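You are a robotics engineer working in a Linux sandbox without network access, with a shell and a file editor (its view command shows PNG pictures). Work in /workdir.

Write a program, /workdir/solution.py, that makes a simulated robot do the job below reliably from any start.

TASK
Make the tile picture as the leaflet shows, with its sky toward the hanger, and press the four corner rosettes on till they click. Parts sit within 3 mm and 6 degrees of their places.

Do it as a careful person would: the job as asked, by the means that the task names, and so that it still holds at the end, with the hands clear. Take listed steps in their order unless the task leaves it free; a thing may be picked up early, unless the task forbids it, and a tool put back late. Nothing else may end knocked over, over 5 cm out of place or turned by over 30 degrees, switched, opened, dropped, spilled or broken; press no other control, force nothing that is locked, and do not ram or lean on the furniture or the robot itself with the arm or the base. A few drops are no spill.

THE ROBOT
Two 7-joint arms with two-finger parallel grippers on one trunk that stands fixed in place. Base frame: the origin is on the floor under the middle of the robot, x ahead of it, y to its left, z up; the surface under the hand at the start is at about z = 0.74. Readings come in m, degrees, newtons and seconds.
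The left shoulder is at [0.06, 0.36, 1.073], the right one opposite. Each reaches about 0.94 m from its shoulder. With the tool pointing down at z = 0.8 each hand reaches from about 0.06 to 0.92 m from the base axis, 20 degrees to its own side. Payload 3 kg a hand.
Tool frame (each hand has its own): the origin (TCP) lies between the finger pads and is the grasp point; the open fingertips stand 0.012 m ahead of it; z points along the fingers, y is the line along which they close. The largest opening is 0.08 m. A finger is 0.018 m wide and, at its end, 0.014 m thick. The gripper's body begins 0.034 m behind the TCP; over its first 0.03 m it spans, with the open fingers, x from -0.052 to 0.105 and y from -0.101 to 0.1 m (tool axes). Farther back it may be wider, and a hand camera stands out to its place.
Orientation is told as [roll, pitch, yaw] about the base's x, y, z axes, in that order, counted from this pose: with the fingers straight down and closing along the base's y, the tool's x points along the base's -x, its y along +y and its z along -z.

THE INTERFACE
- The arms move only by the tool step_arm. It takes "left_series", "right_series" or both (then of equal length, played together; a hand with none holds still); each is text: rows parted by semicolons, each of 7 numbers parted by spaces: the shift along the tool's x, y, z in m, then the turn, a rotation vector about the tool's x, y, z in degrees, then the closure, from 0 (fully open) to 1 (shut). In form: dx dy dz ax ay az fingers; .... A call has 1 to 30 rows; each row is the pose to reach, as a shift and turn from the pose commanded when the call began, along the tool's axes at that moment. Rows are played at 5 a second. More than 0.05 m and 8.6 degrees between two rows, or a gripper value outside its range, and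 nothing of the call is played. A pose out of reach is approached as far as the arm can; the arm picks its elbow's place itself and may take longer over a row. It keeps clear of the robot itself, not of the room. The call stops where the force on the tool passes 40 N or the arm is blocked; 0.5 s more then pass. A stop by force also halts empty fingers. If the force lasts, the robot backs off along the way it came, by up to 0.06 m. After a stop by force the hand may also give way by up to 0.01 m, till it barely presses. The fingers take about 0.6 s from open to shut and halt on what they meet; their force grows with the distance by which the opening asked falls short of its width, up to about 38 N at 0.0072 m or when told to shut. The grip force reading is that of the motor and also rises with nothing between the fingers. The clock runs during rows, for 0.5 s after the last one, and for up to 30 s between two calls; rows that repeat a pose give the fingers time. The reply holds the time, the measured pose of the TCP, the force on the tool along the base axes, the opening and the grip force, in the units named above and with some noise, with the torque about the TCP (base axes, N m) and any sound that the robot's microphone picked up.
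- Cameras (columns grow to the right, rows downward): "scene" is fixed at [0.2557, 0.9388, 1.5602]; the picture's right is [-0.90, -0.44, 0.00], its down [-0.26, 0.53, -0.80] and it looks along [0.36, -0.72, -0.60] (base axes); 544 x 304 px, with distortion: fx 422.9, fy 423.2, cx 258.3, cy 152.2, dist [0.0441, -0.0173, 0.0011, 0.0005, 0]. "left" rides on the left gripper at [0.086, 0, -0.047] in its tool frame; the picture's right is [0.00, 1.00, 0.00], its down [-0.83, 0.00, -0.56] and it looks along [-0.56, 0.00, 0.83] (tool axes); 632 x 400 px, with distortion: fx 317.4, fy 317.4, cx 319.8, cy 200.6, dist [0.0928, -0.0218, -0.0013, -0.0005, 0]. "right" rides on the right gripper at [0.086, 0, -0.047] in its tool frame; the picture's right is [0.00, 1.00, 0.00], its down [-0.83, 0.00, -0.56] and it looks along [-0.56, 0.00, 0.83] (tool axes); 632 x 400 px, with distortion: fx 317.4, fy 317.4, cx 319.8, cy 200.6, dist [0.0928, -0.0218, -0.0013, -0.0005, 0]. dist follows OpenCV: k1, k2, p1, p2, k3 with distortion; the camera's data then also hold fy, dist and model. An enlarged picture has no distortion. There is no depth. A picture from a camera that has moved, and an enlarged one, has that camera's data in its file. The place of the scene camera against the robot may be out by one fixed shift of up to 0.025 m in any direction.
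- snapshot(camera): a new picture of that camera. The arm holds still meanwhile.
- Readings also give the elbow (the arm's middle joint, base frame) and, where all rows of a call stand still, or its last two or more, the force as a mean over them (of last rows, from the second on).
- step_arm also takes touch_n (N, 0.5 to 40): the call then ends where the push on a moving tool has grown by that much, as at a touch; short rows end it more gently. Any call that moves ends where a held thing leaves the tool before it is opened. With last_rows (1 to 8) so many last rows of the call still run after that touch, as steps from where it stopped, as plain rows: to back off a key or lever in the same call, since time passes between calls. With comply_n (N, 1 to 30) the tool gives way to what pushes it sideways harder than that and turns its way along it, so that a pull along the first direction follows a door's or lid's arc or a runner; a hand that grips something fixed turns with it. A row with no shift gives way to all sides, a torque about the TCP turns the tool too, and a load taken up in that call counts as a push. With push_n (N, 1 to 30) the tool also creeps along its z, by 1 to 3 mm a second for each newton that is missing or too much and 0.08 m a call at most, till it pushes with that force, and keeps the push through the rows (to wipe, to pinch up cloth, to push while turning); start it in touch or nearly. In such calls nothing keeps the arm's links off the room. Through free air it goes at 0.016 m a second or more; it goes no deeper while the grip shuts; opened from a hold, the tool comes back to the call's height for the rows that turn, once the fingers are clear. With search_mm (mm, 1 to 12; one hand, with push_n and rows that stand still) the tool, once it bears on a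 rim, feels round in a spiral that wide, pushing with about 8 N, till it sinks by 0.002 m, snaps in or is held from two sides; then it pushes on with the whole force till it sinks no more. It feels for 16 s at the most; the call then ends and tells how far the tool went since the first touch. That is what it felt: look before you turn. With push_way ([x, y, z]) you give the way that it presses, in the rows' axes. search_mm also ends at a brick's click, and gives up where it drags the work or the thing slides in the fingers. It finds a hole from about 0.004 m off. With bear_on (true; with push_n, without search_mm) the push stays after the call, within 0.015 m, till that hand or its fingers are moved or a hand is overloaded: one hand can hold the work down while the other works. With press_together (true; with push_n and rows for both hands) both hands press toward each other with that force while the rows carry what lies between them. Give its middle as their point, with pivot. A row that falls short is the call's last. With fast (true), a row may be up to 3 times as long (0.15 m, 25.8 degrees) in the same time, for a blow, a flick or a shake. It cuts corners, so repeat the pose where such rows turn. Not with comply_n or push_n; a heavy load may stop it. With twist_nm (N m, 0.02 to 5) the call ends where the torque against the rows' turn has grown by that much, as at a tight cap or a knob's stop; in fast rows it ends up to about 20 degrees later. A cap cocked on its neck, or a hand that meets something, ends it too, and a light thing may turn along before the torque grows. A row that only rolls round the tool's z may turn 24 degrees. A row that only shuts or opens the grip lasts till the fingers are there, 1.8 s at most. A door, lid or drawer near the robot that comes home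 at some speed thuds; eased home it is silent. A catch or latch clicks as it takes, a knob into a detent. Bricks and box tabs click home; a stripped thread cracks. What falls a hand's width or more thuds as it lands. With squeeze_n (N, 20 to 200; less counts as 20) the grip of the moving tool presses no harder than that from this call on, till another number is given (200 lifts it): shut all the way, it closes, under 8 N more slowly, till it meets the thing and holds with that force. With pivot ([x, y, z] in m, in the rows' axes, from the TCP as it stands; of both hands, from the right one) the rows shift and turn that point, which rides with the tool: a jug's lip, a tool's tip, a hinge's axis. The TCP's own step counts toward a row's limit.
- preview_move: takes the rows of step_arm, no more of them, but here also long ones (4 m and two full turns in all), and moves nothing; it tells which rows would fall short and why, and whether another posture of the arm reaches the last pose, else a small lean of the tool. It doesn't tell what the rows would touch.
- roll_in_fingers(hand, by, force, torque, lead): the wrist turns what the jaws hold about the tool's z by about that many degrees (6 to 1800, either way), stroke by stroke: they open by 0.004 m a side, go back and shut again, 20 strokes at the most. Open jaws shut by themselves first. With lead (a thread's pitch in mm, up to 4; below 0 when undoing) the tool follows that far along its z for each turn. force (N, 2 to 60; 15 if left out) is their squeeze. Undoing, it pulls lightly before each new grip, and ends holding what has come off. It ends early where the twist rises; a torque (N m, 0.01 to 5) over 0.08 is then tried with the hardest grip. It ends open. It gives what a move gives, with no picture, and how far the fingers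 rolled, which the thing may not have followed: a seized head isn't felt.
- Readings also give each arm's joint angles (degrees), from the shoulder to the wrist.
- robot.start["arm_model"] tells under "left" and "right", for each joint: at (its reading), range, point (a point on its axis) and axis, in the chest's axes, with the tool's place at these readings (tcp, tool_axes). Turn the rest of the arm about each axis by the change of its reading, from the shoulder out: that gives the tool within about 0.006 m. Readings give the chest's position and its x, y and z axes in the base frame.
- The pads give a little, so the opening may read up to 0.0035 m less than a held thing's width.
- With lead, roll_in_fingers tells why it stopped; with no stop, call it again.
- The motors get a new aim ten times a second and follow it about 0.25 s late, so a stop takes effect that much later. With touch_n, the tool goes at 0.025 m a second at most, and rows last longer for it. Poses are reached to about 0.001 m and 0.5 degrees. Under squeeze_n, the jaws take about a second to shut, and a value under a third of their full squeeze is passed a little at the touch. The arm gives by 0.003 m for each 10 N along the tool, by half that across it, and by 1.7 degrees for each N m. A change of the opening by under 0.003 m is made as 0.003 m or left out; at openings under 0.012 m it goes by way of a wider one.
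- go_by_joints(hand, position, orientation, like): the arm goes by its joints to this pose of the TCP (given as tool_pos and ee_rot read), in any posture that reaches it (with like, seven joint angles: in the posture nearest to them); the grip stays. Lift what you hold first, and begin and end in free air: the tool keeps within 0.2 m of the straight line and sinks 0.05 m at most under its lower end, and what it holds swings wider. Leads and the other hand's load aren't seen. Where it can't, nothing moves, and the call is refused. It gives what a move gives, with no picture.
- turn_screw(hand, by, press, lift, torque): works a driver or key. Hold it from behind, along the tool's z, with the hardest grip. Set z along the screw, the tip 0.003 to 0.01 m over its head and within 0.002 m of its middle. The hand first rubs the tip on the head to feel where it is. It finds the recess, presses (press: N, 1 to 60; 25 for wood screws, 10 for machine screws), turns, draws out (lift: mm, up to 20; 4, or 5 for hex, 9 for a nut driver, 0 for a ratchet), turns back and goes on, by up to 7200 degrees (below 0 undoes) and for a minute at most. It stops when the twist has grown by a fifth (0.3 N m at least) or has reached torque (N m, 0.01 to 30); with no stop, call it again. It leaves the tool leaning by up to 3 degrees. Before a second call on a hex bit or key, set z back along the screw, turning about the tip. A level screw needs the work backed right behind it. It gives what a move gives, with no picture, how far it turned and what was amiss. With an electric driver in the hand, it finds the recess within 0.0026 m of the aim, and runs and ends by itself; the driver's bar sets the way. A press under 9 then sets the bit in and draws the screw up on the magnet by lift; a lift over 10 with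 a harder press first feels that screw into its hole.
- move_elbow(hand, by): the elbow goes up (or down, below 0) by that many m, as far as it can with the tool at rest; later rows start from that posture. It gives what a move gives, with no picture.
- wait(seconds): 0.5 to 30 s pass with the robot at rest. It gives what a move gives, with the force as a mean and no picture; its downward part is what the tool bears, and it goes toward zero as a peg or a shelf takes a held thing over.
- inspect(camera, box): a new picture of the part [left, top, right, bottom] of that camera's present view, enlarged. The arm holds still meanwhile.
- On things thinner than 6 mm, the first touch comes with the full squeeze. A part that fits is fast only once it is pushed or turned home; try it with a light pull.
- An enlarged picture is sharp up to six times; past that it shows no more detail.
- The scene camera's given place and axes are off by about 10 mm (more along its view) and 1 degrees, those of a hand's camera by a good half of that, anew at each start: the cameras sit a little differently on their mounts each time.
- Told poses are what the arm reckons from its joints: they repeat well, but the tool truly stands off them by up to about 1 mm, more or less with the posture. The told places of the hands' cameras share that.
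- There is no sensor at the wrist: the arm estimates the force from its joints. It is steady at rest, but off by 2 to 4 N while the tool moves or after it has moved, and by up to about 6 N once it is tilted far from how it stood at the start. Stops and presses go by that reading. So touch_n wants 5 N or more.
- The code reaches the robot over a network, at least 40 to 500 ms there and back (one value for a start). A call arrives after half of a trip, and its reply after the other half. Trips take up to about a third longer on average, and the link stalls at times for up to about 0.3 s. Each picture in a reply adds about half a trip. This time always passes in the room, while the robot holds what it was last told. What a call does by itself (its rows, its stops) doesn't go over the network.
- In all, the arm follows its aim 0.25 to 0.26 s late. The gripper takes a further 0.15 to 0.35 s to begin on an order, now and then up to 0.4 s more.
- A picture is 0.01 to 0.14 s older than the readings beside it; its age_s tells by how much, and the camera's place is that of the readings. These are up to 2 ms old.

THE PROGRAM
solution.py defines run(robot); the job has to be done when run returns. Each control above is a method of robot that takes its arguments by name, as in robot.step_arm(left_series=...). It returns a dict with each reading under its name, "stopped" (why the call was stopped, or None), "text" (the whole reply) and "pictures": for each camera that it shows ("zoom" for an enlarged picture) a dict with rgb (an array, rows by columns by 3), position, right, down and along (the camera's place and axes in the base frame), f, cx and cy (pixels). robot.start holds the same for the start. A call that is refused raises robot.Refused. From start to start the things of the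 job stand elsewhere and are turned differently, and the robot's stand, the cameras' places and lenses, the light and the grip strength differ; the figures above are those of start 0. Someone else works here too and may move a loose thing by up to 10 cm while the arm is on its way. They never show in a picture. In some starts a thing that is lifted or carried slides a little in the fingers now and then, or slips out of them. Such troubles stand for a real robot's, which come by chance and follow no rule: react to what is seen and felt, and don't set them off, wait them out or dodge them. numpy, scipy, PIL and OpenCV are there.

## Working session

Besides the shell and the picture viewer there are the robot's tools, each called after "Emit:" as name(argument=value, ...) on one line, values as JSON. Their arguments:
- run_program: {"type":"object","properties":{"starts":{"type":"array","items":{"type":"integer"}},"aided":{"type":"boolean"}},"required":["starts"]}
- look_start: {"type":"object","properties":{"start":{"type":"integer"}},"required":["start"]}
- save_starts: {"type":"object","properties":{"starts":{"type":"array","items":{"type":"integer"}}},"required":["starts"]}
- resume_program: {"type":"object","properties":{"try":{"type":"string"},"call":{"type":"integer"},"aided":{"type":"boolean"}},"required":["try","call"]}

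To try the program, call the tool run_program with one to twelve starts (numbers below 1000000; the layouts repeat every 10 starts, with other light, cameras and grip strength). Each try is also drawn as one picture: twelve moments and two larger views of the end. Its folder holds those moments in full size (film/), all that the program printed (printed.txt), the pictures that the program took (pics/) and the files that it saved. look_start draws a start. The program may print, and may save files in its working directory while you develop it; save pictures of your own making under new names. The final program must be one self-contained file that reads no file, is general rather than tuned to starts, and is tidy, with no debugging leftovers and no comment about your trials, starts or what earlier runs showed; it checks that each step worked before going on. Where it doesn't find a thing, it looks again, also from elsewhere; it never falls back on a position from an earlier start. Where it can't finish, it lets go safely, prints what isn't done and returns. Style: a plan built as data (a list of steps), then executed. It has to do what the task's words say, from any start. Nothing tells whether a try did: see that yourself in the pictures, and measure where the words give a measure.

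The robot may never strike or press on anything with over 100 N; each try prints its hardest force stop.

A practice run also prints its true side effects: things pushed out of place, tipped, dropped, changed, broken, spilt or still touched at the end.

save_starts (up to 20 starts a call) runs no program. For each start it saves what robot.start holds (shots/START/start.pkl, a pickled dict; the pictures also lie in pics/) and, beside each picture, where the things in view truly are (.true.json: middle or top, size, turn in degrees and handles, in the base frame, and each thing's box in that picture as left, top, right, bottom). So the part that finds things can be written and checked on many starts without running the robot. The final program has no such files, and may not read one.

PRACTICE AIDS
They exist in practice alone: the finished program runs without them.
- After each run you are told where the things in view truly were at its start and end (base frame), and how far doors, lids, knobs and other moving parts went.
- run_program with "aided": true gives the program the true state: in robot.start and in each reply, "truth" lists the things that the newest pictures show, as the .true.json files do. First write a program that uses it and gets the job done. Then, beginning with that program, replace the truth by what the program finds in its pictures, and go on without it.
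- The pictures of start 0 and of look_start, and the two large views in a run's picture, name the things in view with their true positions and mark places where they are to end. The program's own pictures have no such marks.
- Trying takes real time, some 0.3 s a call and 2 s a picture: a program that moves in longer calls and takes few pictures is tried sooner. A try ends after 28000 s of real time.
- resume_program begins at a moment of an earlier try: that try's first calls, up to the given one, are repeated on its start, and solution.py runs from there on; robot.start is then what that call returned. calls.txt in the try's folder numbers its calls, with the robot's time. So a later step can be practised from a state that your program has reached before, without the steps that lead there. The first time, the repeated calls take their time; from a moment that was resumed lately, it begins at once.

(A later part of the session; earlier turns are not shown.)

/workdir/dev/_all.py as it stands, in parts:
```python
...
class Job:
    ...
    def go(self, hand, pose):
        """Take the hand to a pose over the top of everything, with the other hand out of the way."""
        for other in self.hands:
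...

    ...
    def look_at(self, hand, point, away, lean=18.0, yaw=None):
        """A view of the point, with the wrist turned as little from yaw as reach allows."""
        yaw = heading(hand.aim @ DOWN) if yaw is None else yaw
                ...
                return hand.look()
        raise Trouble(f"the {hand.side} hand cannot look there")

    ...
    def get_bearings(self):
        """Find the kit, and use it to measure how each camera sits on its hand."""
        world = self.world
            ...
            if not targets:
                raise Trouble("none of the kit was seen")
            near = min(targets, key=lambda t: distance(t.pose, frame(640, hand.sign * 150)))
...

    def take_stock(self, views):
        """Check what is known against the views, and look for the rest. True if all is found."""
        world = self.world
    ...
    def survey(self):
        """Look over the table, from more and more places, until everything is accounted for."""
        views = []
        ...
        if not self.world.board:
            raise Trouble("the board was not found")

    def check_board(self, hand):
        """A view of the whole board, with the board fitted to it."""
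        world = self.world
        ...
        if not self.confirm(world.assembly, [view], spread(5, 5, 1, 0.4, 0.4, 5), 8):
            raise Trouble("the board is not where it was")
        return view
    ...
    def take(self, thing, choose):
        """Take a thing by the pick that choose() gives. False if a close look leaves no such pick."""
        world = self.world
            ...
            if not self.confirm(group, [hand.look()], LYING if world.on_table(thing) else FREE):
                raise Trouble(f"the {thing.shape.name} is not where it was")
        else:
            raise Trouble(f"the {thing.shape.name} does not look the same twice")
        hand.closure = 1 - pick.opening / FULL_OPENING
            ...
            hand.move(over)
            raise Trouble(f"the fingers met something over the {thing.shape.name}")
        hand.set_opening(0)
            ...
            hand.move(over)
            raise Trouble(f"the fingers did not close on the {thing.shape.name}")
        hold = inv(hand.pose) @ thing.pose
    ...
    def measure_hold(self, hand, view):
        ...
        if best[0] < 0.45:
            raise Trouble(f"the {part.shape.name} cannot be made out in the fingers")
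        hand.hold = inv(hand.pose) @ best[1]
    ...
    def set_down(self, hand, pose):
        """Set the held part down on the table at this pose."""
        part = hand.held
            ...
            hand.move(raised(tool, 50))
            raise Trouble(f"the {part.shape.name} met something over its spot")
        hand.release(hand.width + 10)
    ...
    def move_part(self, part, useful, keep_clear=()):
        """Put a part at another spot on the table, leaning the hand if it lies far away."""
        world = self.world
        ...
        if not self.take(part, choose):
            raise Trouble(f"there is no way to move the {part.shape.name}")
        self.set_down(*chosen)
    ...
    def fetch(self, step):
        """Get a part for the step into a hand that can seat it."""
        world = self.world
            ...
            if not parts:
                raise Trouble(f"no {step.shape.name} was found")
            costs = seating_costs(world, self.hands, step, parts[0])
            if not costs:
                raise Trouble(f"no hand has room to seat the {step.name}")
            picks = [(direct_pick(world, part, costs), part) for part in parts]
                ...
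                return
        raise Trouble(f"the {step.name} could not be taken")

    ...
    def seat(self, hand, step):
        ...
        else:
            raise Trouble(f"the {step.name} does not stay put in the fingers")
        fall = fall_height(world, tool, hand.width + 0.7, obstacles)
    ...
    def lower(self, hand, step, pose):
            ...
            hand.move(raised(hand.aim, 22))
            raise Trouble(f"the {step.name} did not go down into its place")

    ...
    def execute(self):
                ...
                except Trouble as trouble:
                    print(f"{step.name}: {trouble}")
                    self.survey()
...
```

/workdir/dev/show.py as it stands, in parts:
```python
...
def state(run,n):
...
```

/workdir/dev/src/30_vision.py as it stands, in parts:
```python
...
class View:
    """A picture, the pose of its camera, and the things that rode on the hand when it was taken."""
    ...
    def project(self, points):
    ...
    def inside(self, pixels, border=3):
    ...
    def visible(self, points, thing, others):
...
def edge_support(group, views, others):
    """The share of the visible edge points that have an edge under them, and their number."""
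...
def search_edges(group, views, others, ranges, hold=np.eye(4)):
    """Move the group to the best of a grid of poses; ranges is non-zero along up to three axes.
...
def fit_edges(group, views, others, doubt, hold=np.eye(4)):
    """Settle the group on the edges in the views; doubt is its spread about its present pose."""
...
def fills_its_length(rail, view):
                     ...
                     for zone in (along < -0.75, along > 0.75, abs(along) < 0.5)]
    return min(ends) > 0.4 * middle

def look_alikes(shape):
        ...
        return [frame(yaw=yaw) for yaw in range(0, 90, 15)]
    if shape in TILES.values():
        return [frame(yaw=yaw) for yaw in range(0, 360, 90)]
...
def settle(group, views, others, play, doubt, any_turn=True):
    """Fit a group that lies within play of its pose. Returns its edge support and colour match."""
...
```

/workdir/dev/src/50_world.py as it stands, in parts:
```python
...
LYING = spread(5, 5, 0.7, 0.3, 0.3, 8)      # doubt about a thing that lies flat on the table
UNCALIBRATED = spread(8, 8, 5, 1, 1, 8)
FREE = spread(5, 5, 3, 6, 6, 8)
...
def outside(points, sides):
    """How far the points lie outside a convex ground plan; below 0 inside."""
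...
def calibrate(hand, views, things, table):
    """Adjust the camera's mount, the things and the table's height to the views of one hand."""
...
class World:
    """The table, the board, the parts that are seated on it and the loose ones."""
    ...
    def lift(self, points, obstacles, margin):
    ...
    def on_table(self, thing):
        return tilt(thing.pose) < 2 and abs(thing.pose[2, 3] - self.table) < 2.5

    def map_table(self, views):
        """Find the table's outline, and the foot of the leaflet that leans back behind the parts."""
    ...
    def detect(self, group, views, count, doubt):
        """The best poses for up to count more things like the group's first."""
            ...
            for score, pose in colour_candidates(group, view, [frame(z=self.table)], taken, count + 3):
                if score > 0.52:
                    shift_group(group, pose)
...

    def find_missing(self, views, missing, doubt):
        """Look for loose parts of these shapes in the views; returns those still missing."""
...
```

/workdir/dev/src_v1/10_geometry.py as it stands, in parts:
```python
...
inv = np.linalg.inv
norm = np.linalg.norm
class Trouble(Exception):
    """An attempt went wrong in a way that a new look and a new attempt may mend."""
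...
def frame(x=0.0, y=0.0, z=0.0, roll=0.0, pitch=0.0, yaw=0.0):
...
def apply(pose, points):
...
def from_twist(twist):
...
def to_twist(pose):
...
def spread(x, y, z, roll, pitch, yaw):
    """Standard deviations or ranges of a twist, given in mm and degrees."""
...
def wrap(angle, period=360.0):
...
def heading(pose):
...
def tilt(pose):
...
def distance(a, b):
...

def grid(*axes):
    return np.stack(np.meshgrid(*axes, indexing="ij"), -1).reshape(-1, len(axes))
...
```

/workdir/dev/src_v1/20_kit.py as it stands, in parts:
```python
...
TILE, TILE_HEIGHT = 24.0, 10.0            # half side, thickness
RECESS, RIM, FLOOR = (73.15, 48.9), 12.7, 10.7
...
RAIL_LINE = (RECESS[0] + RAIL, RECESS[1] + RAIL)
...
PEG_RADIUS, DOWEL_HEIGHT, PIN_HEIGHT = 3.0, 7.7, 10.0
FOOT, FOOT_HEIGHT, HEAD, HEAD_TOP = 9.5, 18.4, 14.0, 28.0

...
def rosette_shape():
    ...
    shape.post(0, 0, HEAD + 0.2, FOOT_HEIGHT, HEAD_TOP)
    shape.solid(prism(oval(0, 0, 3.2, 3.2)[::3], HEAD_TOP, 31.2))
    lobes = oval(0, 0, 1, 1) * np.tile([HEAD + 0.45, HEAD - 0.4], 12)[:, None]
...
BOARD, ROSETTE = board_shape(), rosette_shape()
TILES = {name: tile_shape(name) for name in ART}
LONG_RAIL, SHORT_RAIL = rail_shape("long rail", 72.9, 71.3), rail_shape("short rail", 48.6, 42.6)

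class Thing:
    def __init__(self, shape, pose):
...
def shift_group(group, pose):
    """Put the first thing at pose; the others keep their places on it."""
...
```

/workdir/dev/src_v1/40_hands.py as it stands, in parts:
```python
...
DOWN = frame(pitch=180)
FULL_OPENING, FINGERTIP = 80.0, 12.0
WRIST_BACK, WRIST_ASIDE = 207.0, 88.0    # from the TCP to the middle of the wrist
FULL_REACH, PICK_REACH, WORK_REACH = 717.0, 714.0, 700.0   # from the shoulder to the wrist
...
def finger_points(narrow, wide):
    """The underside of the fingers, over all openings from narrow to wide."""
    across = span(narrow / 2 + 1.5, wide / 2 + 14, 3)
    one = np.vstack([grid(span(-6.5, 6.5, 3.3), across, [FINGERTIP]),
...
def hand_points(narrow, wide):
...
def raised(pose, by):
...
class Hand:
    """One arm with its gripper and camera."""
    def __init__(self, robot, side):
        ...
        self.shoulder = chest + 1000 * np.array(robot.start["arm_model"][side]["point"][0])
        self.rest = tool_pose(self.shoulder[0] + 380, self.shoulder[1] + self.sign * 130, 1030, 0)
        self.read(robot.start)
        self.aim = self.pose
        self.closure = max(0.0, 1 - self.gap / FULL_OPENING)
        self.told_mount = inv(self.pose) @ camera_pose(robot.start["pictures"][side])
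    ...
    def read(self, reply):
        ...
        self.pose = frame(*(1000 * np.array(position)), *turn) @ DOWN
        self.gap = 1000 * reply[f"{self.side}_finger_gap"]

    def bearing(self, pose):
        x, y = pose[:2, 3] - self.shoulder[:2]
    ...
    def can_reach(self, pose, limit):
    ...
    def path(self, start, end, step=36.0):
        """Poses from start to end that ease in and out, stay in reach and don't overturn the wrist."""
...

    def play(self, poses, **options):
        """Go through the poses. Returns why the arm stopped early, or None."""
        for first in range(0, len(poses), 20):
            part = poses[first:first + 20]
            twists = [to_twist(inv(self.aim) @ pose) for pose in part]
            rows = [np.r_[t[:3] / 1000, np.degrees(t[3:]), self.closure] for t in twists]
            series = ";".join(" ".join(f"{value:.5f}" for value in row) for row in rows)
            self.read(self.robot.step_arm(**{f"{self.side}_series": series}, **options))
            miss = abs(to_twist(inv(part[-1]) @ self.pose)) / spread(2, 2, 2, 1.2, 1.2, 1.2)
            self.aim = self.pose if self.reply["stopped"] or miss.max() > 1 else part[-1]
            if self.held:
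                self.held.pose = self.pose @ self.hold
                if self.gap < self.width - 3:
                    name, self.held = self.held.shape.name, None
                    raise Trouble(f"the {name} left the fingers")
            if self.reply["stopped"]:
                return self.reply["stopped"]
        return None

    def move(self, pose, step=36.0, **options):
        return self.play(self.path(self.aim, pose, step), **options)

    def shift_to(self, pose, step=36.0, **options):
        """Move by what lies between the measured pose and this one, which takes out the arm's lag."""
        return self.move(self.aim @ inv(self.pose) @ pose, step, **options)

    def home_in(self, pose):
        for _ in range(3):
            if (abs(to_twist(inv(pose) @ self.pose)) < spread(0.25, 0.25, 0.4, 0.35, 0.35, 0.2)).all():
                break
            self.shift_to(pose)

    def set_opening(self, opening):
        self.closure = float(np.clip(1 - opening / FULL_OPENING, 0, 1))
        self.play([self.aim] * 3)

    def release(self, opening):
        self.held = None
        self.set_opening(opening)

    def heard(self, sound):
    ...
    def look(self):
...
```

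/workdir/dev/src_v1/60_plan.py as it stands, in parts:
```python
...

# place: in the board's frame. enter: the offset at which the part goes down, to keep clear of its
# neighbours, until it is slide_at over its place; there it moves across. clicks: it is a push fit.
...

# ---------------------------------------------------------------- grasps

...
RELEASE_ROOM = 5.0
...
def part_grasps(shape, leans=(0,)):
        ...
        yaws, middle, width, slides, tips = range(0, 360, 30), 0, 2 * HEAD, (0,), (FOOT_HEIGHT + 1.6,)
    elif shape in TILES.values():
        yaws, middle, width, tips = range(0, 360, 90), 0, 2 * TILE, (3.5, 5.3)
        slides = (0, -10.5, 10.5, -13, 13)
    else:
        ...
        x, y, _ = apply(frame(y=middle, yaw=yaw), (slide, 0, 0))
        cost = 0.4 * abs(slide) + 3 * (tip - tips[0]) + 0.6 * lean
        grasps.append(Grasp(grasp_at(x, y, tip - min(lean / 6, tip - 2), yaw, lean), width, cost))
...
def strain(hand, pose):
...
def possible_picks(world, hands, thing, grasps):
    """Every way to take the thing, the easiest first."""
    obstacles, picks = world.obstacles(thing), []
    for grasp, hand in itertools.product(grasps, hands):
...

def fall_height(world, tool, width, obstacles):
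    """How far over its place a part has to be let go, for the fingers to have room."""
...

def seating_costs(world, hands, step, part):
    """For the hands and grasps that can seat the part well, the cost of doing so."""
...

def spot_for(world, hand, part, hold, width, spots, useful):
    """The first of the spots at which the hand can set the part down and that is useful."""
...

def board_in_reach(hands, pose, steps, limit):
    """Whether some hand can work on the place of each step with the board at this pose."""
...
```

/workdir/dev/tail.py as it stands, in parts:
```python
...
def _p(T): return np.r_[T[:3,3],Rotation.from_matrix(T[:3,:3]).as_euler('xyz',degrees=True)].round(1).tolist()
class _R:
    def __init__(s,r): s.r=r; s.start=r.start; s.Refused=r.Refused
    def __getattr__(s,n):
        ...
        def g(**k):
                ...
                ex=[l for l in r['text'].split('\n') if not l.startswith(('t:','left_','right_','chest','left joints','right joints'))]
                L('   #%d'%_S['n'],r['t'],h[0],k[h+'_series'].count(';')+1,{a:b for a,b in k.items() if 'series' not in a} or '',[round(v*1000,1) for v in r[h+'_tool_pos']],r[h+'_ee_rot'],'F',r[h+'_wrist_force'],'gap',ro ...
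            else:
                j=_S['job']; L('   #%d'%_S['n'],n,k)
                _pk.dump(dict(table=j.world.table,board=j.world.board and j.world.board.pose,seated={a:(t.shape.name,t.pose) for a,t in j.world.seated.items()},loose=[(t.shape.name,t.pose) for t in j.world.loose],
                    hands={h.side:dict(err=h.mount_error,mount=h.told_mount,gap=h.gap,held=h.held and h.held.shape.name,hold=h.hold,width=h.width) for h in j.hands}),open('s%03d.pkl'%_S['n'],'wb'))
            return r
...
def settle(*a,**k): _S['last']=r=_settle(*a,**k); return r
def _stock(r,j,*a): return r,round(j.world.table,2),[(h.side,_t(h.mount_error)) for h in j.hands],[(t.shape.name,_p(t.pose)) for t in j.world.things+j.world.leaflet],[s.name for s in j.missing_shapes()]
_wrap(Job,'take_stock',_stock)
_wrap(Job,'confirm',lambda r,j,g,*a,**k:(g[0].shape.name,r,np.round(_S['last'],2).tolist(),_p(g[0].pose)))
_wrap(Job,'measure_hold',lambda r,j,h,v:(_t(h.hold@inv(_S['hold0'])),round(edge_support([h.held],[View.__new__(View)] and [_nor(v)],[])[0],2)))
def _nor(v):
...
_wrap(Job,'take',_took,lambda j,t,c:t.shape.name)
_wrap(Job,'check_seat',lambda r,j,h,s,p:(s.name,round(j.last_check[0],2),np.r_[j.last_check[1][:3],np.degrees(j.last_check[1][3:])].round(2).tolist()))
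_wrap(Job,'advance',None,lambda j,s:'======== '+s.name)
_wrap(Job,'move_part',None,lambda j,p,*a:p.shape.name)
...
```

```bash
cd /workdir/dev; python3 - <<'E'
def sub(f,a,b,n=1):
    s=open(f).read(); assert s.count(a)>=1,(f,a); s=s.replace(a,b) if n==0 else s.replace(a,b,n); open(f,'w').write(s)
sub('src/30_vision.py','min(ends) > 0.4 * middle','min(ends) > 0.65 * middle')
H='src/40_hands.py'
sub(H,'self.shoulder[0] + 380, self.shoulder[1] + self.sign * 130, 1030, 0)','self.shoulder[0] + 560, self.shoulder[1] + self.sign * 170, 1030, 0)')
sub(H,'''        self.aim = self.pose
        self.closure''','''        self.aim = self.pose    # the pose that the arm was last told
        self.closure''')
sub(H,'''        self.gap = 1000 * reply[f"{self.side}_finger_gap"]
''','''        self.gap = 1000 * reply[f"{self.side}_finger_gap"]
        self.joints = np.array(reply[f"{self.side}_joint angles"])
''')
s=open(H).read()
a=s.index('    def play('); b=s.index('    def set_opening')
s=s[:a]+'''    def play(self, poses, **options):
        """Go through the poses. Returns why the arm stopped early, or None."""
        for first in range(0, len(poses), 20):
            part = poses[first:first + 20]
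            twists = [to_twist(inv(self.aim) @ pose) for pose in part]
            rows = [np.r_[t[:3] / 1000, np.degrees(t[3:]), self.closure] for t in twists]
            series = ";".join(" ".join(f"{value:.5f}" for value in row) for row in rows)
            self.read(self.robot.step_arm(**{f"{self.side}_series": series}, **options))
            stopped = self.reply["stopped"] or ("out of reach" if self.heard("out of reach") else None)
            miss = to_twist(inv(part[-1]) @ self.pose)
            if stopped or (abs(miss) > spread(2.5, 2.5, 2.5, 1.5, 1.5, 1.5)).any():
                self.aim = self.pose
            else:
                self.aim = part[-1] @ from_twist(miss * (0 if options else 0.3))
            self.check_grip()
            if stopped:
                return stopped
        return None

    def move(self, pose, step=36.0, **options):
        return self.play(self.path(self.aim, pose, step), **options)

    def unwind(self):
        """Go to rest by the joints, into the posture that the arm began in."""
        turn = Rotation.from_matrix((self.rest @ DOWN)[:3, :3]).as_euler("xyz", degrees=True)
        self.read(self.robot.go_by_joints(
            hand=self.side, position=(self.rest[:3, 3] / 1000).tolist(), orientation=turn.tolist(),
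            like=list(self.robot.start[f"{self.side}_joint angles"])))
        self.aim = self.pose
        self.check_grip()

    def check_grip(self):
        if self.held:
            self.held.pose = self.pose @ self.hold
            if self.gap < self.width - 3:
                name, self.held = self.held.shape.name, None
                raise Trouble(f"the {name} left the fingers")

'''+s[b:]
open(H,'w').write(s)

P='src/60_plan.py'
s=open(P).read()
a=s.index('# place: in the board'); b=s.index('# ---------------------------------------------------------------- grasps')
s=s[:a]+'''# place: in the board's frame. The part goes down at the offset enter, clear of its neighbours. At
# the height slide_at it moves to the offset end, which pushes it against them, and goes on down.
# play: the least and the most that it may then be off its place. clicks: it is a push fit.
Step = namedtuple("Step", "name shape place enter end slide_at play clicks")
PICTURE = (("sun", "palm", "cloud"), ("boat", "trunk", "hut"))    # the leaflet's rows, hanger up


def build_plan():
    plan = []
    for row, names in enumerate(PICTURE):
        for column, name in enumerate(names):
            place = frame((2 * column + 1) * TILE - RECESS[0], RECESS[1] - (2 * row + 1) * TILE, FLOOR)
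            plan.append(Step(f"{name} tile", TILES[name], place,
                             enter=((2, 5, 4)[column], (-2, -5)[row]),
                             end=((2, -1, -1)[column], (-2, 1)[row]), slide_at=4.5,
                             play=((-1.1, (-4, -2.5)[row]), ((4, 4, 3)[column], 1.1)), clicks=False))
    for name, shape, x, y in (("top", LONG_RAIL, 0, 1), ("bottom", LONG_RAIL, 0, -1),
                              ("left", SHORT_RAIL, -1, 0), ("right", SHORT_RAIL, 1, 0)):
        place = frame(x * RAIL_LINE[0], y * RAIL_LINE[1], RIM, yaw=np.degrees(np.arctan2(-x, y)))
        plan.append(Step(f"{name} rail", shape, place, enter=(0.6 * x, 0.6 * y), end=(0, 0),
                         slide_at=5.0, play=((-2, -2), (2, 2)), clicks=False))
    for name, x, y in (("top left", -1, 1), ("top right", 1, 1),
                       ("bottom left", -1, -1), ("bottom right", 1, -1)):
        place = frame(x * RAIL_LINE[0], y * RAIL_LINE[1], RIM)
        plan.append(Step(f"{name} rosette", ROSETTE, place, enter=(2.5 * x, 2.5 * y),
                         end=(-0.5 * x, -0.5 * y), slide_at=12.5, play=((-2, -2), (2, 2)), clicks=True))
    return plan


def is_tile(shape):
    return shape in TILES.values()


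def off_place(board, step, part):
    """How far the part is from the step's place, as a shift along the board's axes and a turn."""
    on_board = inv(board.pose) @ part.pose
    turn = wrap(heading(on_board) - heading(step.place), step.shape.symmetry)
    return on_board[:3, 3] - step.place[:3, 3], turn, tilt(on_board)


'''+s[b:]
a=s.index('def fall_height'); b=s.index('def seating_costs')
s=s[:a]+'''def beside(world, tool, offset):
    """The pose shifted along the board's x and y."""
    return frame(*(world.board.pose[:3, :2] @ offset)) @ tool


def fall_height(world, step, tool, width, obstacles):
    """How far over its place a part has to be let go, for the fingers to have room."""
    fingers = hand_points(width, width + RELEASE_ROOM)
    at_entry, at_end = (world.lift(apply(beside(world, tool, offset), fingers), obstacles, 1.2) + 0.8
                        for offset in (step.enter, step.end))
    return max(0.0, at_end, at_entry if at_entry > step.slide_at else 0.0)


def best_seating(world, hand, step, hold, width, obstacles, limit=WORK_REACH):
    """The cost and the part's turn for seating a part that is held so, or None."""
    options = []
    for yaw in range(0, 360, step.shape.symmetry):
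        tool = world.board.pose @ step.place @ frame(yaw=yaw) @ inv(hold)
        if hand.can_reach(tool, limit) and tilt(tool @ DOWN) < 12:
            fall = fall_height(world, step, tool, width, obstacles)
            if fall <= (7.5 if is_tile(step.shape) else 1.0):
                inward = (world.board.pose[:2, 3] - tool[:2, 3]) @ tool[:2, 0]
                options.append((3 * fall + strain(hand, tool) - 0.03 * inward, frame(yaw=yaw)))
    return min(options, key=lambda option: option[0], default=None)


'''+s[b:]
s=s.replace("    elif shape in TILES.values():\n        yaws","    elif is_tile(shape):\n        yaws").replace("(3.5, 5.3)","(3.5, 5.0)").replace("slides = (0, -10.5, 10.5, -13, 13)","slides = (0, -13, 13)")
s=s.replace("cost = 0.4 * abs(slide) + 3 * (tip - tips[0]) + 0.6 * lean","cost = 0.4 * abs(slide) + 2 * (tip - tips[0]) + 0.6 * lean")
a=s.index('def board_in_reach')
s=s[:a]+'''def possible_push(world, hands, tile, step, way):
    """The hand and the poses between which shut fingers push a tile home along way, or None."""
    obstacles, options = world.obstacles(tile), []
    home = world.board.pose @ step.place
    short = (inv(home) @ tile.pose)[:2, 3] @ -way
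    reach = TILE + FINGER_THICKNESS
    for hand, slide, flip, tip in itertools.product(hands, (0, -13, 13), (-90, 90), (4.0, 7.0, 11.5)):
        yaw = np.degrees(np.arctan2(way[1], way[0])) + flip
        start, end = (home @ grasp_at(*(slide * way[::-1] - back * way), tip, yaw, 0)
                      for back in (reach + short + 5, reach - 0.5))
        if hand.can_reach(end, PICK_REACH) and all(
                world.lift(apply(tool, hand_points(0, 0)), obstacles, 1.2) < -0.8 for tool in (start, end)):
            options.append((abs(slide) + 4 * tip + strain(hand, end), hand, start, end))
    return min(options, key=lambda option: option[0])[1:] if options else None


'''+s[a:]
open(P,'w').write(s)
sub(H,'FULL_OPENING, FINGERTIP = 80.0, 12.0','FULL_OPENING, FINGERTIP, FINGER_THICKNESS = 80.0, 12.0, 14.0')
sub(H,'wide / 2 + 14, 3)','wide / 2 + FINGER_THICKNESS, 3)')
sub('src/30_vision.py','if shape in TILES.values():','if is_tile(shape):')
sub(P,'''def is_tile(shape):
    return shape in TILES.values()


''','')
sub('src/20_kit.py','''class Thing:''','''def is_tile(shape):
    return shape in TILES.values()


class Thing:''')
E
cat > src/70_job.py <<'E'
# ---------------------------------------------------------------- the job

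CLEARANCE = 12.0     # over everything under the hand's way
OVERVIEWS = ((700, 150), (680, 420))    # x, and y toward the hand's own side
MORE_VIEWS = ((560, 250), (780, 280), (600, 0))
SETBACKS_A_STEP = 8


class Job:
    def __init__(self, robot, plan):
        self.robot, self.plan = robot, plan
        self.hands = [Hand(robot, "right"), Hand(robot, "left")]
        self.world = World()
        self.clicked = set()
        self.calibrated = self.up_to_date = False

    @property
    def steps_left(self):
        return [step for step in self.plan if step.name not in self.world.seated
                or step.clicks and step.name not in self.clicked]

    @property
    def holder(self):
        return next((hand for hand in self.hands if hand.held), None)

    # ------------------------------------------------------------ getting about

    def go(self, hand, pose):
        """Take the hand to a pose over the top of everything, with the other hand out of the way."""
        for other in self.hands:
            if other is not hand and distance(other.pose, other.rest) > 30:
                self.travel(other, other.rest)
        self.travel(hand, pose)

    def travel(self, hand, pose):
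        stopped = hand.play(self.route(hand, pose))
        if stopped == "out of reach" and distance(hand.pose, pose) > 3:
            hand.move(raised(hand.aim, max(0.0, self.world.table + 180 - hand.pose[2, 3])))
            hand.unwind()
            stopped = hand.play(self.route(hand, pose))
        if stopped and norm(hand.pose[:3, 3] - pose[:3, 3]) > 3:
            raise Trouble(f"the {hand.side} hand did not get through: {stopped}")

    def route(self, hand, pose):
        points = hand_points(0, max(hand.gap, FULL_OPENING * (1 - hand.closure)))
        if hand.held:
            points = np.vstack([points, apply(hand.hold, hand.held.shape.edges[::2, :3])])
        obstacles = self.world.obstacles(hand.held)
        start, end = hand.aim, pose
        if not close_to(start, end, 12, 9):
            lifts = [(self.world.lift(apply(at, points), obstacles, 10) + CLEARANCE, at[2, 3])
                     for at in [start] + hand.path(start, end, 18)]
            if max(lift for lift, _ in lifts) > 0:
                level = max(lift + z for lift, z in lifts)
                start, end = (raised(p, max(0.0, level - p[2, 3])) for p in (start, end))
        poses = []
        for a, b in ((hand.aim, start), (start, end), (end, pose)):
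            if not np.allclose(a, b, atol=1e-3):
                poses += hand.path(a, b)
        return poses + [pose]

    def look_at(self, hand, point, away, lean=18.0, yaw=None):
        """A view of the point, with the wrist turned as little from yaw as reach allows."""
        yaw = heading(hand.aim @ DOWN) if yaw is None else yaw
        obstacles = self.world.obstacles(hand.held)
        for turn, more in itertools.product((0, -20, 20, -45, 45, -90, 90, 135, -135, 180), (0, -15, 15)):
            pose = hand.looking_at(point, yaw + turn, lean + more, away)
            if (hand.can_reach(pose, PICK_REACH)
                    and self.world.lift(apply(pose, hand_points(0, 80)), obstacles, 10) < -15):
                self.go(hand, pose)
                return hand.look()
        raise Trouble(f"the {hand.side} hand cannot look there")

    def overview(self, hand, x, y):
        if not hand.held:
            hand.closure = 0.0
        return self.look_at(hand, np.array([x, hand.sign * y, self.world.table]), 390, 18, 0)

    # ------------------------------------------------------------ finding things

    def missing_shapes(self):
        missing = [step.shape for step in self.plan]
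        for thing in [*self.world.seated.values(), *self.world.loose]:
            missing.remove(thing.shape)
        return missing

    def get_bearings(self):
        """Find the kit, and use it to measure how each camera sits on its hand."""
        world = self.world = World()
        views = {hand: [self.overview(hand, x, y) for x, y in OVERVIEWS] for hand in self.hands}
        overviews = [view for hand in self.hands for view in views[hand]]
        world.map_table(overviews)
        world.find_board(overviews, UNCALIBRATED)
        world.find_missing(overviews, self.missing_shapes(), UNCALIBRATED)
        targets = [t for t in world.things if t.shape is not ROSETTE]
        if not targets:
            raise Trouble("none of the kit was seen")
        heights = []
        for hand in self.hands[::-1]:
            near = min(targets, key=lambda t: distance(t.pose, frame(640, hand.sign * 150)))
            facing = hand.bearing(near.pose)
            views[hand] += [
                self.look_at(hand, near.pose[:3, 3], away, lean, facing - hand.sign * turn)
                for turn, lean, away in ((180, 24, 230), (90, -8, 240), (0, 28, 220), (-85, -8, 240))]
            heights.append(calibrate(hand, views[hand], world.things, world.table))
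            world.table = np.mean(heights)
        self.calibrated = True
        world.map_table([view for hand in self.hands for view in views[hand]])
        self.up_to_date = self.take_stock(overviews)

    def take_stock(self, views):
        """Check what is known against the views, and look for the rest. True if all is found."""
        world = self.world
        carried = [hand.held for hand in self.hands]
        for thing in [t for t in world.loose if t not in carried]:
            whole = [v for v in views if v.visible(thing.points(), thing, []).mean() > 0.3
                     and v.inside(v.project(thing.points())).all()]
            if whole and not world.confirm([thing], whole):
                world.loose.remove(thing)
        if not (world.board and world.confirm(world.assembly, views) or world.find_board(views, LYING)):
            return False
        return not world.find_missing(views, self.missing_shapes(), LYING)

    def survey(self):
        """Look over the table, from more and more places, until everything is accounted for."""
        views = []
        places = [(hand, x, y) for spots in (OVERVIEWS, MORE_VIEWS)
                  for hand in sorted(self.hands, key=lambda h: -distance(h.pose, h.rest))
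                  for x, y in spots]
        for count, place in enumerate(places, 1):
            views.append(self.overview(*place))
            if count >= 2 * len(OVERVIEWS) and self.take_stock(views):
                break
        if not self.world.board:
            raise Trouble("the board was not found")
        self.up_to_date = True

    def look_at_board(self, hand, turn=0.0):
        """A view of the whole board, with the board fitted to it."""
        world = self.world
        yaw = heading(hand.aim @ DOWN) + turn
        view = self.look_at(hand, apply(world.board.pose, (0, 0, RIM)), 215, 12, yaw)
        if not world.confirm(world.assembly, [view], 8):
            raise Trouble("the board is not where it was")
        return view

    # ------------------------------------------------------------ taking and setting down

    def take(self, thing, choose):
        """Take a thing by the pick that choose() gives. False if a close look leaves no such pick."""
        world = self.world
        group = world.assembly if thing is world.board else [thing]
        seen_by = None
        for _ in range(5):
            pick = choose()
            if pick is None:
                return False
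            hand, tool = pick.hand, thing.pose @ pick.grasp.pose
            over = raised(tool, 55)
            hand.closure = 1 - pick.opening / FULL_OPENING
            if seen_by is hand and close_to(hand.pose, over, 12, 17):
                break
            self.go(hand, over)
            if not world.confirm(group, [hand.look()]):
                raise Trouble(f"the {thing.shape.name} is not where it was")
            seen_by = hand
        else:
            raise Trouble(f"the {thing.shape.name} does not look the same twice")
        hand.move(raised(tool, thing.points()[:, 2].max() + 5 - apply(tool, (0, 0, FINGERTIP))[2]))
        if hand.move(tool, 3, touch_n=10) and hand.pose[2, 3] > tool[2, 3] + 1.5:
            hand.move(over)
            raise Trouble(f"the fingers met something over the {thing.shape.name}")
        hand.set_opening(0)
        if abs(hand.gap - pick.grasp.width + PAD_GIVE) > 2.5:
            hand.set_opening(pick.opening)
            hand.move(over)
            raise Trouble(f"the fingers did not close on the {thing.shape.name}")
        seen, planned = inv(hand.pose) @ thing.pose, inv(pick.grasp.pose)
        hand.hold = frame(seen[0, 3] - planned[0, 3], 0, seen[2, 3] - planned[2, 3]) @ planned
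        hand.held, hand.width = thing, hand.gap
        return True

    def measure_hold(self, hand, view):
        """See how the part sits in the fingers: as it was taken, or slid and turned between them."""
        part = hand.held
        view.riders = view.riders[:1]
        carrier, best = Thing(part.shape, part.pose), (0.0, None)
        roll = 4 if part.shape is ROSETTE else 0.6
        for ranges, pitch in ((spread(3, 0, 3, 0, 0, 0), 0.1), (spread(4, 0, 4, 0, 7, 0), 3),
                              (spread(12, 0, 9, 0, 18, 0), 4)):
            carrier.pose = part.pose
            search_edges([carrier], [view], [], ranges, hand.hold)
            support, _ = fit_edges([carrier], [view], [], spread(4, 0.6, 1.5, 0.3, pitch, roll), hand.hold)
            if support > best[0] + 0.1:
                best = support, carrier.pose
        if best[0] < 0.45:
            raise Trouble(f"the {part.shape.name} cannot be made out in the fingers")
        hand.hold = inv(hand.pose) @ best[1]
        part.pose = hand.pose @ hand.hold
        view.riders.append(Thing(part.shape, part.pose))

    def set_down(self, hand, pose):
        """Set the held part down on the table at this pose."""
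        part = hand.held
        self.go(hand, raised(pose, 25) @ inv(hand.hold))
        self.measure_hold(hand, hand.look())
        tool = pose @ inv(hand.hold)
        hand.move(raised(tool, 8))
        hand.move(raised(tool, -0.8), 2, touch_n=8)
        if hand.pose[2, 3] > tool[2, 3] + 4:
            hand.move(raised(tool, 50))
            raise Trouble(f"the {part.shape.name} met something over its spot")
        hand.release(hand.width + 10)
        part.pose = self.world.flat(part.pose)
        hand.move(raised(hand.aim, 45))

    def put_aside(self, hand):
        world, part = self.world, hand.held
        spot = spot_for(world, hand, part, hand.hold, hand.width, free_spots(world, part), anywhere)
        if spot is None:
            raise Trouble(f"there is no room to set the {part.shape.name} down")
        self.set_down(hand, spot)

    def move_part(self, part, useful, keep_clear=()):
        """Put a part at another spot on the table, leaning the hand if it lies far away."""
        world = self.world
        grasps = part_grasps(part.shape, (0, 8, 15, 22, 28, 33, 37))
        chosen = []

        def choose():
            spots = free_spots(world, part, keep_clear)
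            for pick in possible_picks(world, self.hands, part, grasps)[:40]:
                hold = inv(pick.grasp.pose)
                spot = spot_for(world, pick.hand, part, hold, pick.grasp.width, spots, useful)
                if spot is not None:
                    chosen[:] = pick.hand, spot
                    return pick
            return None

        if not self.take(part, choose):
            raise Trouble(f"there is no way to move the {part.shape.name}")
        self.set_down(*chosen)

    def bring_board_near(self):
        """Draw the board to where the hands reach all its places, clearing its way first."""
        world = self.world
        for _ in range(8):
            if board_in_reach(self.hands, world.board.pose, self.steps_left, WORK_REACH - 5):
                return
            pick, goal, ground, in_way = board_move(world, self.hands, self.steps_left)
            if in_way:
                self.move_part(in_way[0], anywhere, [ground])
                continue
            self.take(world.board, lambda: pick)
            hand, tool = pick.hand, goal @ inv(pick.hand.hold)
            hand.held = None
            hand.move(raised(tool, hand.aim[2, 3] - tool[2, 3]), 8)
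            shift_group(world.assembly, world.flat(hand.pose @ hand.hold))
            hand.release(pick.opening)
            hand.move(raised(hand.aim, 45))
            self.look_at_board(hand)
        raise Trouble("the board does not come into reach")

    # ------------------------------------------------------------ seating

    def fetch(self, step):
        """Get a part for the step into a hand that can seat it."""
        world = self.world
        for _ in range(4):
            parts = [t for t in world.loose if t.shape is step.shape]
            parts = [t for t in parts if not world.on_table(t)] or parts
            if not parts:
                raise Trouble(f"no {step.shape.name} was found")
            costs = seating_costs(world, self.hands, step, parts[0])
            if not costs:
                raise Trouble(f"no hand has room to seat the {step.name}")
            picks = {part: direct_pick(world, part, costs) for part in parts}
            part = min(parts, key=lambda t: picks[t].cost if picks[t]
                       else 1000 + distance(t.pose, world.board.pose))
            if picks[part] is None:
                self.move_part(part, good_for(world, part, costs))
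            elif self.take(part, lambda: direct_pick(world, part, costs)):
                return
        raise Trouble(f"the {step.name} could not be taken")

    def hover(self, hand, step):
        """Measure the held part and the board from over its place. Gives the tool's pose there."""
        world, part = self.world, hand.held
        for attempt in range(4):
            seating = best_seating(world, hand, step, hand.hold, hand.width + PAD_GIVE,
                                   world.obstacles(part), PICK_REACH)
            if seating is None:
                return None
            tool = world.board.pose @ step.place @ seating[1] @ inv(hand.hold)
            if attempt and close_to(hand.pose, raised(tool, 27), 5, 4):
                return tool
            self.go(hand, raised(tool, 27))
            view = hand.look()
            self.measure_hold(hand, view)
            if not world.confirm(world.assembly, [view]):
                raise Trouble("the board is not where it was")
        raise Trouble(f"the {step.name} does not stay put in the fingers")

    def seat(self, hand, step):
        world, part = self.world, hand.held
        tool = self.hover(hand, step)
        if tool is None:
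            self.put_aside(hand)
            raise Trouble(f"the {step.name} has to be taken anew")
        fall = fall_height(world, step, tool, hand.width + PAD_GIVE, world.obstacles(part))
        entry, end = beside(world, tool, step.enter), beside(world, tool, step.end)
        slide_at = max(step.slide_at, fall)
        hand.move(raised(entry, 22 if step.clicks else 14))
        self.lower(hand, step, raised(entry, slide_at))
        hand.move(raised(end, slide_at), 2)
        if step.clicks:
            self.lower(hand, step, raised(end, 6.5))
            self.press(hand, step)
        elif not fall:
            self.lower(hand, step, raised(end, -0.3))
        hand.release(hand.width + PAD_GIVE + RELEASE_ROOM)
        part.pose = tool @ hand.hold
        world.loose.remove(part)
        world.seated[step.name] = part
        hand.move(raised(hand.aim, 30), 15)

    def lower(self, hand, step, pose):
        hand.move(pose, 2, touch_n=9)
        if hand.pose[2, 3] > pose[2, 3] + 2:
            hand.move(raised(hand.aim, 22))
            raise Trouble(f"the {step.name} did not go down into its place")

    def press(self, hand, step):
        for force in (18, 30):
            hand.play([hand.aim] * 12, push_n=force)
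            if hand.heard("click"):
                self.clicked.add(step.name)
                return

    def press_again(self, step):
        """Press a rosette that stands on its pin with the tips of the shut fingers."""
        world = self.world
        knob = world.board.pose @ step.place
        options = [(hand, knob @ grasp_at(0, 0, KNOB_TOP, yaw, 0))
                   for hand in self.hands for yaw in range(0, 360, 45)]
        hand, tool = min((o for o in options if o[0].can_reach(o[1], FULL_REACH)), key=lambda o: strain(*o))
        hand.closure = 1.0
        self.go(hand, raised(tool, 14))
        hand.move(tool, 2, touch_n=8)
        self.press(hand, step)
        hand.move(raised(hand.aim, 30))
        if step.name not in self.clicked:
            raise Trouble(f"the {step.name} did not click")
        return hand

    def sits(self, step, view):
        """Fit a seated part to the view; True if it is in its place."""
        world, part = self.world, self.world.seated[step.name]
        start = part.pose
        search_edges([part], [view], world.things, spread(5, 5, 0, 0, 0, 5))
        support, _ = fit_edges([part], [view], world.things, spread(4, 4, 1, 1, 1, 6))
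        shift, turn, lean = off_place(world.board, step, part)
        low, high = step.play
        if support < 0.45:
            part.pose = start
            return False
        return ((low <= shift[:2]).all() and (shift[:2] <= high).all()
                and abs(shift[2]) < 2 and abs(turn) < 5 and lean < 3)

    def review(self, hand, steps):
        """Look whether these steps' parts are in place; those that are not count as loose again."""
        for turn in (0, 90, 90):
            view = self.look_at_board(hand, turn)
            steps = [step for step in steps if not self.sits(step, view)]
            if not steps:
                return
        for step in steps:
            self.world.loose.append(self.world.seated.pop(step.name))
            self.clicked.discard(step.name)
        raise Trouble(f"the {steps[0].name} does not sit right")

    # ------------------------------------------------------------ all of it

    def advance(self, step):
        world = self.world
        if self.holder and self.holder.held.shape is not step.shape:
            self.put_aside(self.holder)
        if step.name in world.seated:
            hand = self.press_again(step)
        else:
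            if not self.holder:
                self.bring_board_near()
                self.fetch(step)
            hand = self.holder
            self.seat(hand, step)
        tiles = [s for s in self.plan if is_tile(s.shape) and s.name in world.seated]
        self.review(hand, tiles if is_tile(step.shape) else [step])

    def execute(self):
        setbacks = dict.fromkeys((step.name for step in self.plan), 0)
        while self.steps_left and max(setbacks.values()) < SETBACKS_A_STEP:
            step = self.steps_left[0]
            try:
                if not self.calibrated:
                    self.get_bearings()
                elif not self.up_to_date:
                    self.survey()
                else:
                    self.advance(step)
            except (Trouble, self.robot.Refused) as trouble:
                print(f"{step.name}: {trouble}")
                setbacks[step.name] += 1
                self.up_to_date = False
        self.withdraw()
        left = ", ".join(step.name for step in self.steps_left)
        print(f"Not done: {left}." if left else "The picture is made and its rosettes have clicked.")

    def withdraw(self):
        """Let go of what is held, and take both hands clear."""
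        for hand in self.hands:
            try:
                if hand.held:
                    self.put_aside(hand)
                self.travel(hand, hand.rest)
            except (Trouble, self.robot.Refused) as trouble:
                print(f"withdrawing: {trouble}")


def run(robot):
    Job(robot, build_plan()).execute()
E
python3 - <<'E'
def sub(f,a,b,n=1):
    s=open(f).read(); assert s.count(a)>=1,(f,a); s=s.replace(a,b) if n==0 else s.replace(a,b,n); open(f,'w').write(s)
sub('src/10_geometry.py','''def grid(''','''def close_to(a, b, shift, turn):
    twist = to_twist(inv(a) @ b)
    return norm(twist[:3]) < shift and np.degrees(norm(twist[3:])) < turn


def grid(''')
sub('src/20_kit.py','FOOT, FOOT_HEIGHT, HEAD, HEAD_TOP = 9.5, 18.4, 14.0, 28.0','FOOT, FOOT_HEIGHT, HEAD, HEAD_TOP, KNOB_TOP = 9.5, 18.4, 14.0, 28.0, 31.2')
sub('src/20_kit.py','HEAD_TOP, 31.2))','HEAD_TOP, KNOB_TOP))')
sub('src/40_hands.py','WRIST_BACK, WRIST_ASIDE =','PAD_GIVE = 0.7                           # the opening reads this much under a held width\nWRIST_BACK, WRIST_ASIDE =')
W='src/50_world.py'
sub(W,'''    def map_table(''','''    def flat(self, pose):
        return frame(*pose[:2, 3], self.table, yaw=heading(pose))

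    def confirm(self, group, views, play=4.0):
        """Fit the group anew; if the views don't bear it out, it keeps its pose."""
        lead, start, results = group[0], group[0].pose, []
        loose, lying = lead.shape is not BOARD, self.on_table(lead)
        for height in (0, 1.5, -1.5):
            shift_group(group, raised(self.flat(start) if lying else start, height))
            support, colour = settle(group, views, self.things, play, LYING if lying else FREE, loose)
            results.append((support, colour, lead.pose))
            if support > 0.72:
                break
        support, colour, pose = max(results, key=lambda result: result[0])
        borne_out = support > 0.5 and (colour > 0.5 or not loose)
        shift_group(group, pose if borne_out else start)
        return borne_out

    def map_table(''')
sub(W,'''    def find_missing(''','''    def find_board(self, views, doubt):
        group = self.assembly or [Thing(BOARD, np.eye(4))]
        for _, pose in self.detect(group, views, 1, doubt):
            shift_group(group, pose)
            self.board = group[0]
            return True
        return False

    def find_missing(''')
sub(W,"if score > 0.52:","if score > 0.52 and outside(pose[:3, 3], self.table_sides) < 20:")
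sub(W,"abs(thing.pose[2, 3] - self.table) < 2.5","abs(thing.pose[2, 3] - self.table) < 3.5")
P='src/60_plan.py'
sub(P,'''def spot_for(''','''def anywhere(x, y, pose):
    return True


def good_for(world, part, costs):
    """A test for spots from which the part can go straight to its place; pose None asks roughly."""
    shoulders = np.array([hand.shoulder[:2] for hand, _ in costs])

    def useful(x, y, pose):
        if pose is None:
            return norm(shoulders - (x, y), axis=1).min() < 770
        before, part.pose = part.pose, pose
        pick = direct_pick(world, part, costs)
        part.pose = before
        return pick is not None and pick.opening > pick.grasp.width + 9

    return useful


def spot_for(''')
sub(P,'''    obstacles, picks = world.obstacles(thing), []''','''    obstacles, picks = world.obstacles(thing), []''')
T='tail.py'
s=open(T).read()
a=s.index("_wrap(Job,'confirm'"); b=s.index("_wrap(Job,'measure_hold'")
s=s[:a]+'''def _conf(r,w,g,*a,**k): return g[0].shape.name,bool(r),np.round(_S['last'],2).tolist(),_p(g[0].pose)
_cf=World.confirm
def _cf2(w,g,v,*a,**k):
    r=_cf(w,g,v,*a,**k)
    if not r or not _S.get('stock') or g[0].shape is BOARD: L('< confirm',*_conf(r,w,g))
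    return r
World.confirm=_cf2
_ts=Job.take_stock
def _ts2(j,v):
    _S['stock']=1
    try: return _ts(j,v)
    finally: _S['stock']=0
Job.take_stock=_ts2
'''+s[b:]
a=s.index("_wrap(Job,'check_seat'"); b=s.index("_wrap(Job,'advance'")
s=s[:a]+'''def _sit(r,j,s,v):
    p=j.world.seated[s.name]; a,b,c=off_place(j.world.board,s,p)
    return s.name,bool(r),round(float(edge_support([p],[v],j.world.things)[0]),2),a.round(2).tolist(),round(float(b),1),round(float(c),1)
_wrap(Job,'sits',_sit)
'''+s[b:]
s=s.replace("'gap',round(r[h+'_finger_gap']*1000,1),ex or '')","'gap',round(r[h+'_finger_gap']*1000,1),'J',[int(x) for x in r[h+'_joint angles']],ex or '')")
s=s.replace("""            else:
                j=_S['job']; L('   #%d'%_S['n'],n,k)
""","""            elif n!='snapshot': L('   #%d'%_S['n'],n,k,r['text'][:60],[r[x+'_joint angles'] for x in ('left','right')])
            else:
                j=_S['job']; L('   #%d'%_S['n'],n,k); _truth(r)
""")
s=s.replace("class _R:","""_TR={}
def _truth(r):
    tr=r.get('truth') or []
    if isinstance(tr,dict): tr=tr.get('things',[])
    for t in tr:
        if 'centre' not in t: continue
        c=np.array(t['centre'])*1000; old=_TR.setdefault(t['name'],[])
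        if not any(norm(c-o)<2.5 for o in old):
            if _S['n']>32: L('  TRUTH',{k:v for k,v in t.items() if k not in('box','size')})
            old.append(c)
class _R:""")
s=s.replace("def _stock(r,j,*a): return r,round(j.world.table,2)","def _stock(r,j,*a): return r,round(float(j.world.table),2)").replace("[(t.shape.name,_p(t.pose)) for t in j.world.things+j.world.leaflet],[s.name for s in j.missing_shapes()]","'missing',[s.name for s in j.missing_shapes()],[(t.shape.name,_p(t.pose)) for t in j.world.things+j.world.leaflet]")
s=s.replace("round(edge_support([h.held],[View.__new__(View)] and [_nor(v)],[])[0],2)","round(float(edge_support([h.held],[_nor(v)],[])[0]),2)")
open(T,'w').write(s)
E
./build.sh
cat > t1.py <<'E'
from show import *
vs=[state(8,n)[0] for n in (3,5,8,10)]
w=World(); t0=time.time(); w.map_table(vs); print(w.find_board(vs,UNCALIBRATED)); print(w.find_missing(vs,[s.shape for s in build_plan()],UNCALIBRATED),time.time()-t0)
for t in w.things+w.leaflet: print(t.shape.name,P(t.pose))
for n in (73,96,117,153,165):
    v,w,held,tool,h=state(8,n)
    print(n,w.confirm(w.assembly,[v]),P(w.board.pose),edge_support(w.assembly,[v],w.things))
E
export OMP_NUM_THREADS=1 OPENBLAS_NUM_THREADS=1; python3 t1.py
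```

```text
1821 ../solution.py
True
[] 38.08591341972351
board [727.3, -73.9, 744.8, 0.2, -0.0, 84.6]
cloud tile [849.8, 264.5, 742.9, -0.5, 0.4, 88.0]
sun tile [864.6, 119.1, 740.8, 0.1, -0.2, -25.9]
trunk tile [800.5, 394.2, 742.8, -0.5, 0.7, 105.3]
palm tile [701.8, 333.0, 745.0, 0.7, -0.1, -149.8]
hut tile [697.9, 190.9, 744.1, 0.6, 0.1, -25.5]
boat tile [759.4, 80.1, 740.7, -0.4, -0.2, 179.2]
long rail [691.0, -291.3, 744.0, -0.7, -0.2, 92.9]
long rail [601.4, -392.0, 744.7, -0.8, -0.0, -47.1]
short rail [844.6, -321.9, 742.4, 0.4, 0.1, -49.2]
short rail [758.8, -318.7, 744.0, -0.2, 0.1, 80.8]
rosette [857.2, -108.4, 741.5, -0.1, -0.4, 55.8]
rosette [767.9, 244.0, 742.1, -0.5, 0.2, 60.5]
rosette [582.9, -16.9, 744.6, -0.0, -0.1, 49.6]
rosette [599.4, 270.2, 743.3, 0.1, 0.1, 57.6]
leaflet [962.8, -152.0, 740.0, 0.0, 0.0, -9.0]
73 True [699.2, -70.9, 740.3, -0.1, 0.2, 99.9] (np.float64(0.7483874893839396), np.float64(125.45492152472406))
96 True [699.0, -73.1, 742.0, -0.1, 0.3, 99.8] (np.float64(0.6037643924865559), np.float64(199.2508288050311))
117 True [698.7, -73.1, 741.7, -0.0, 0.2, 99.9] (np.float64(0.7898516520038346), np.float64(157.21485187607914))
153 True [699.2, -70.9, 740.2, -0.1, 0.0, 100.0] (np.float64(0.721720734926954), np.float64(194.8667476181309))
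165 True [699.1, -70.9, 740.3, -0.1, 0.1, 100.0] (np.float64(0.7340147586344417), np.float64(199.61725440586451))
```

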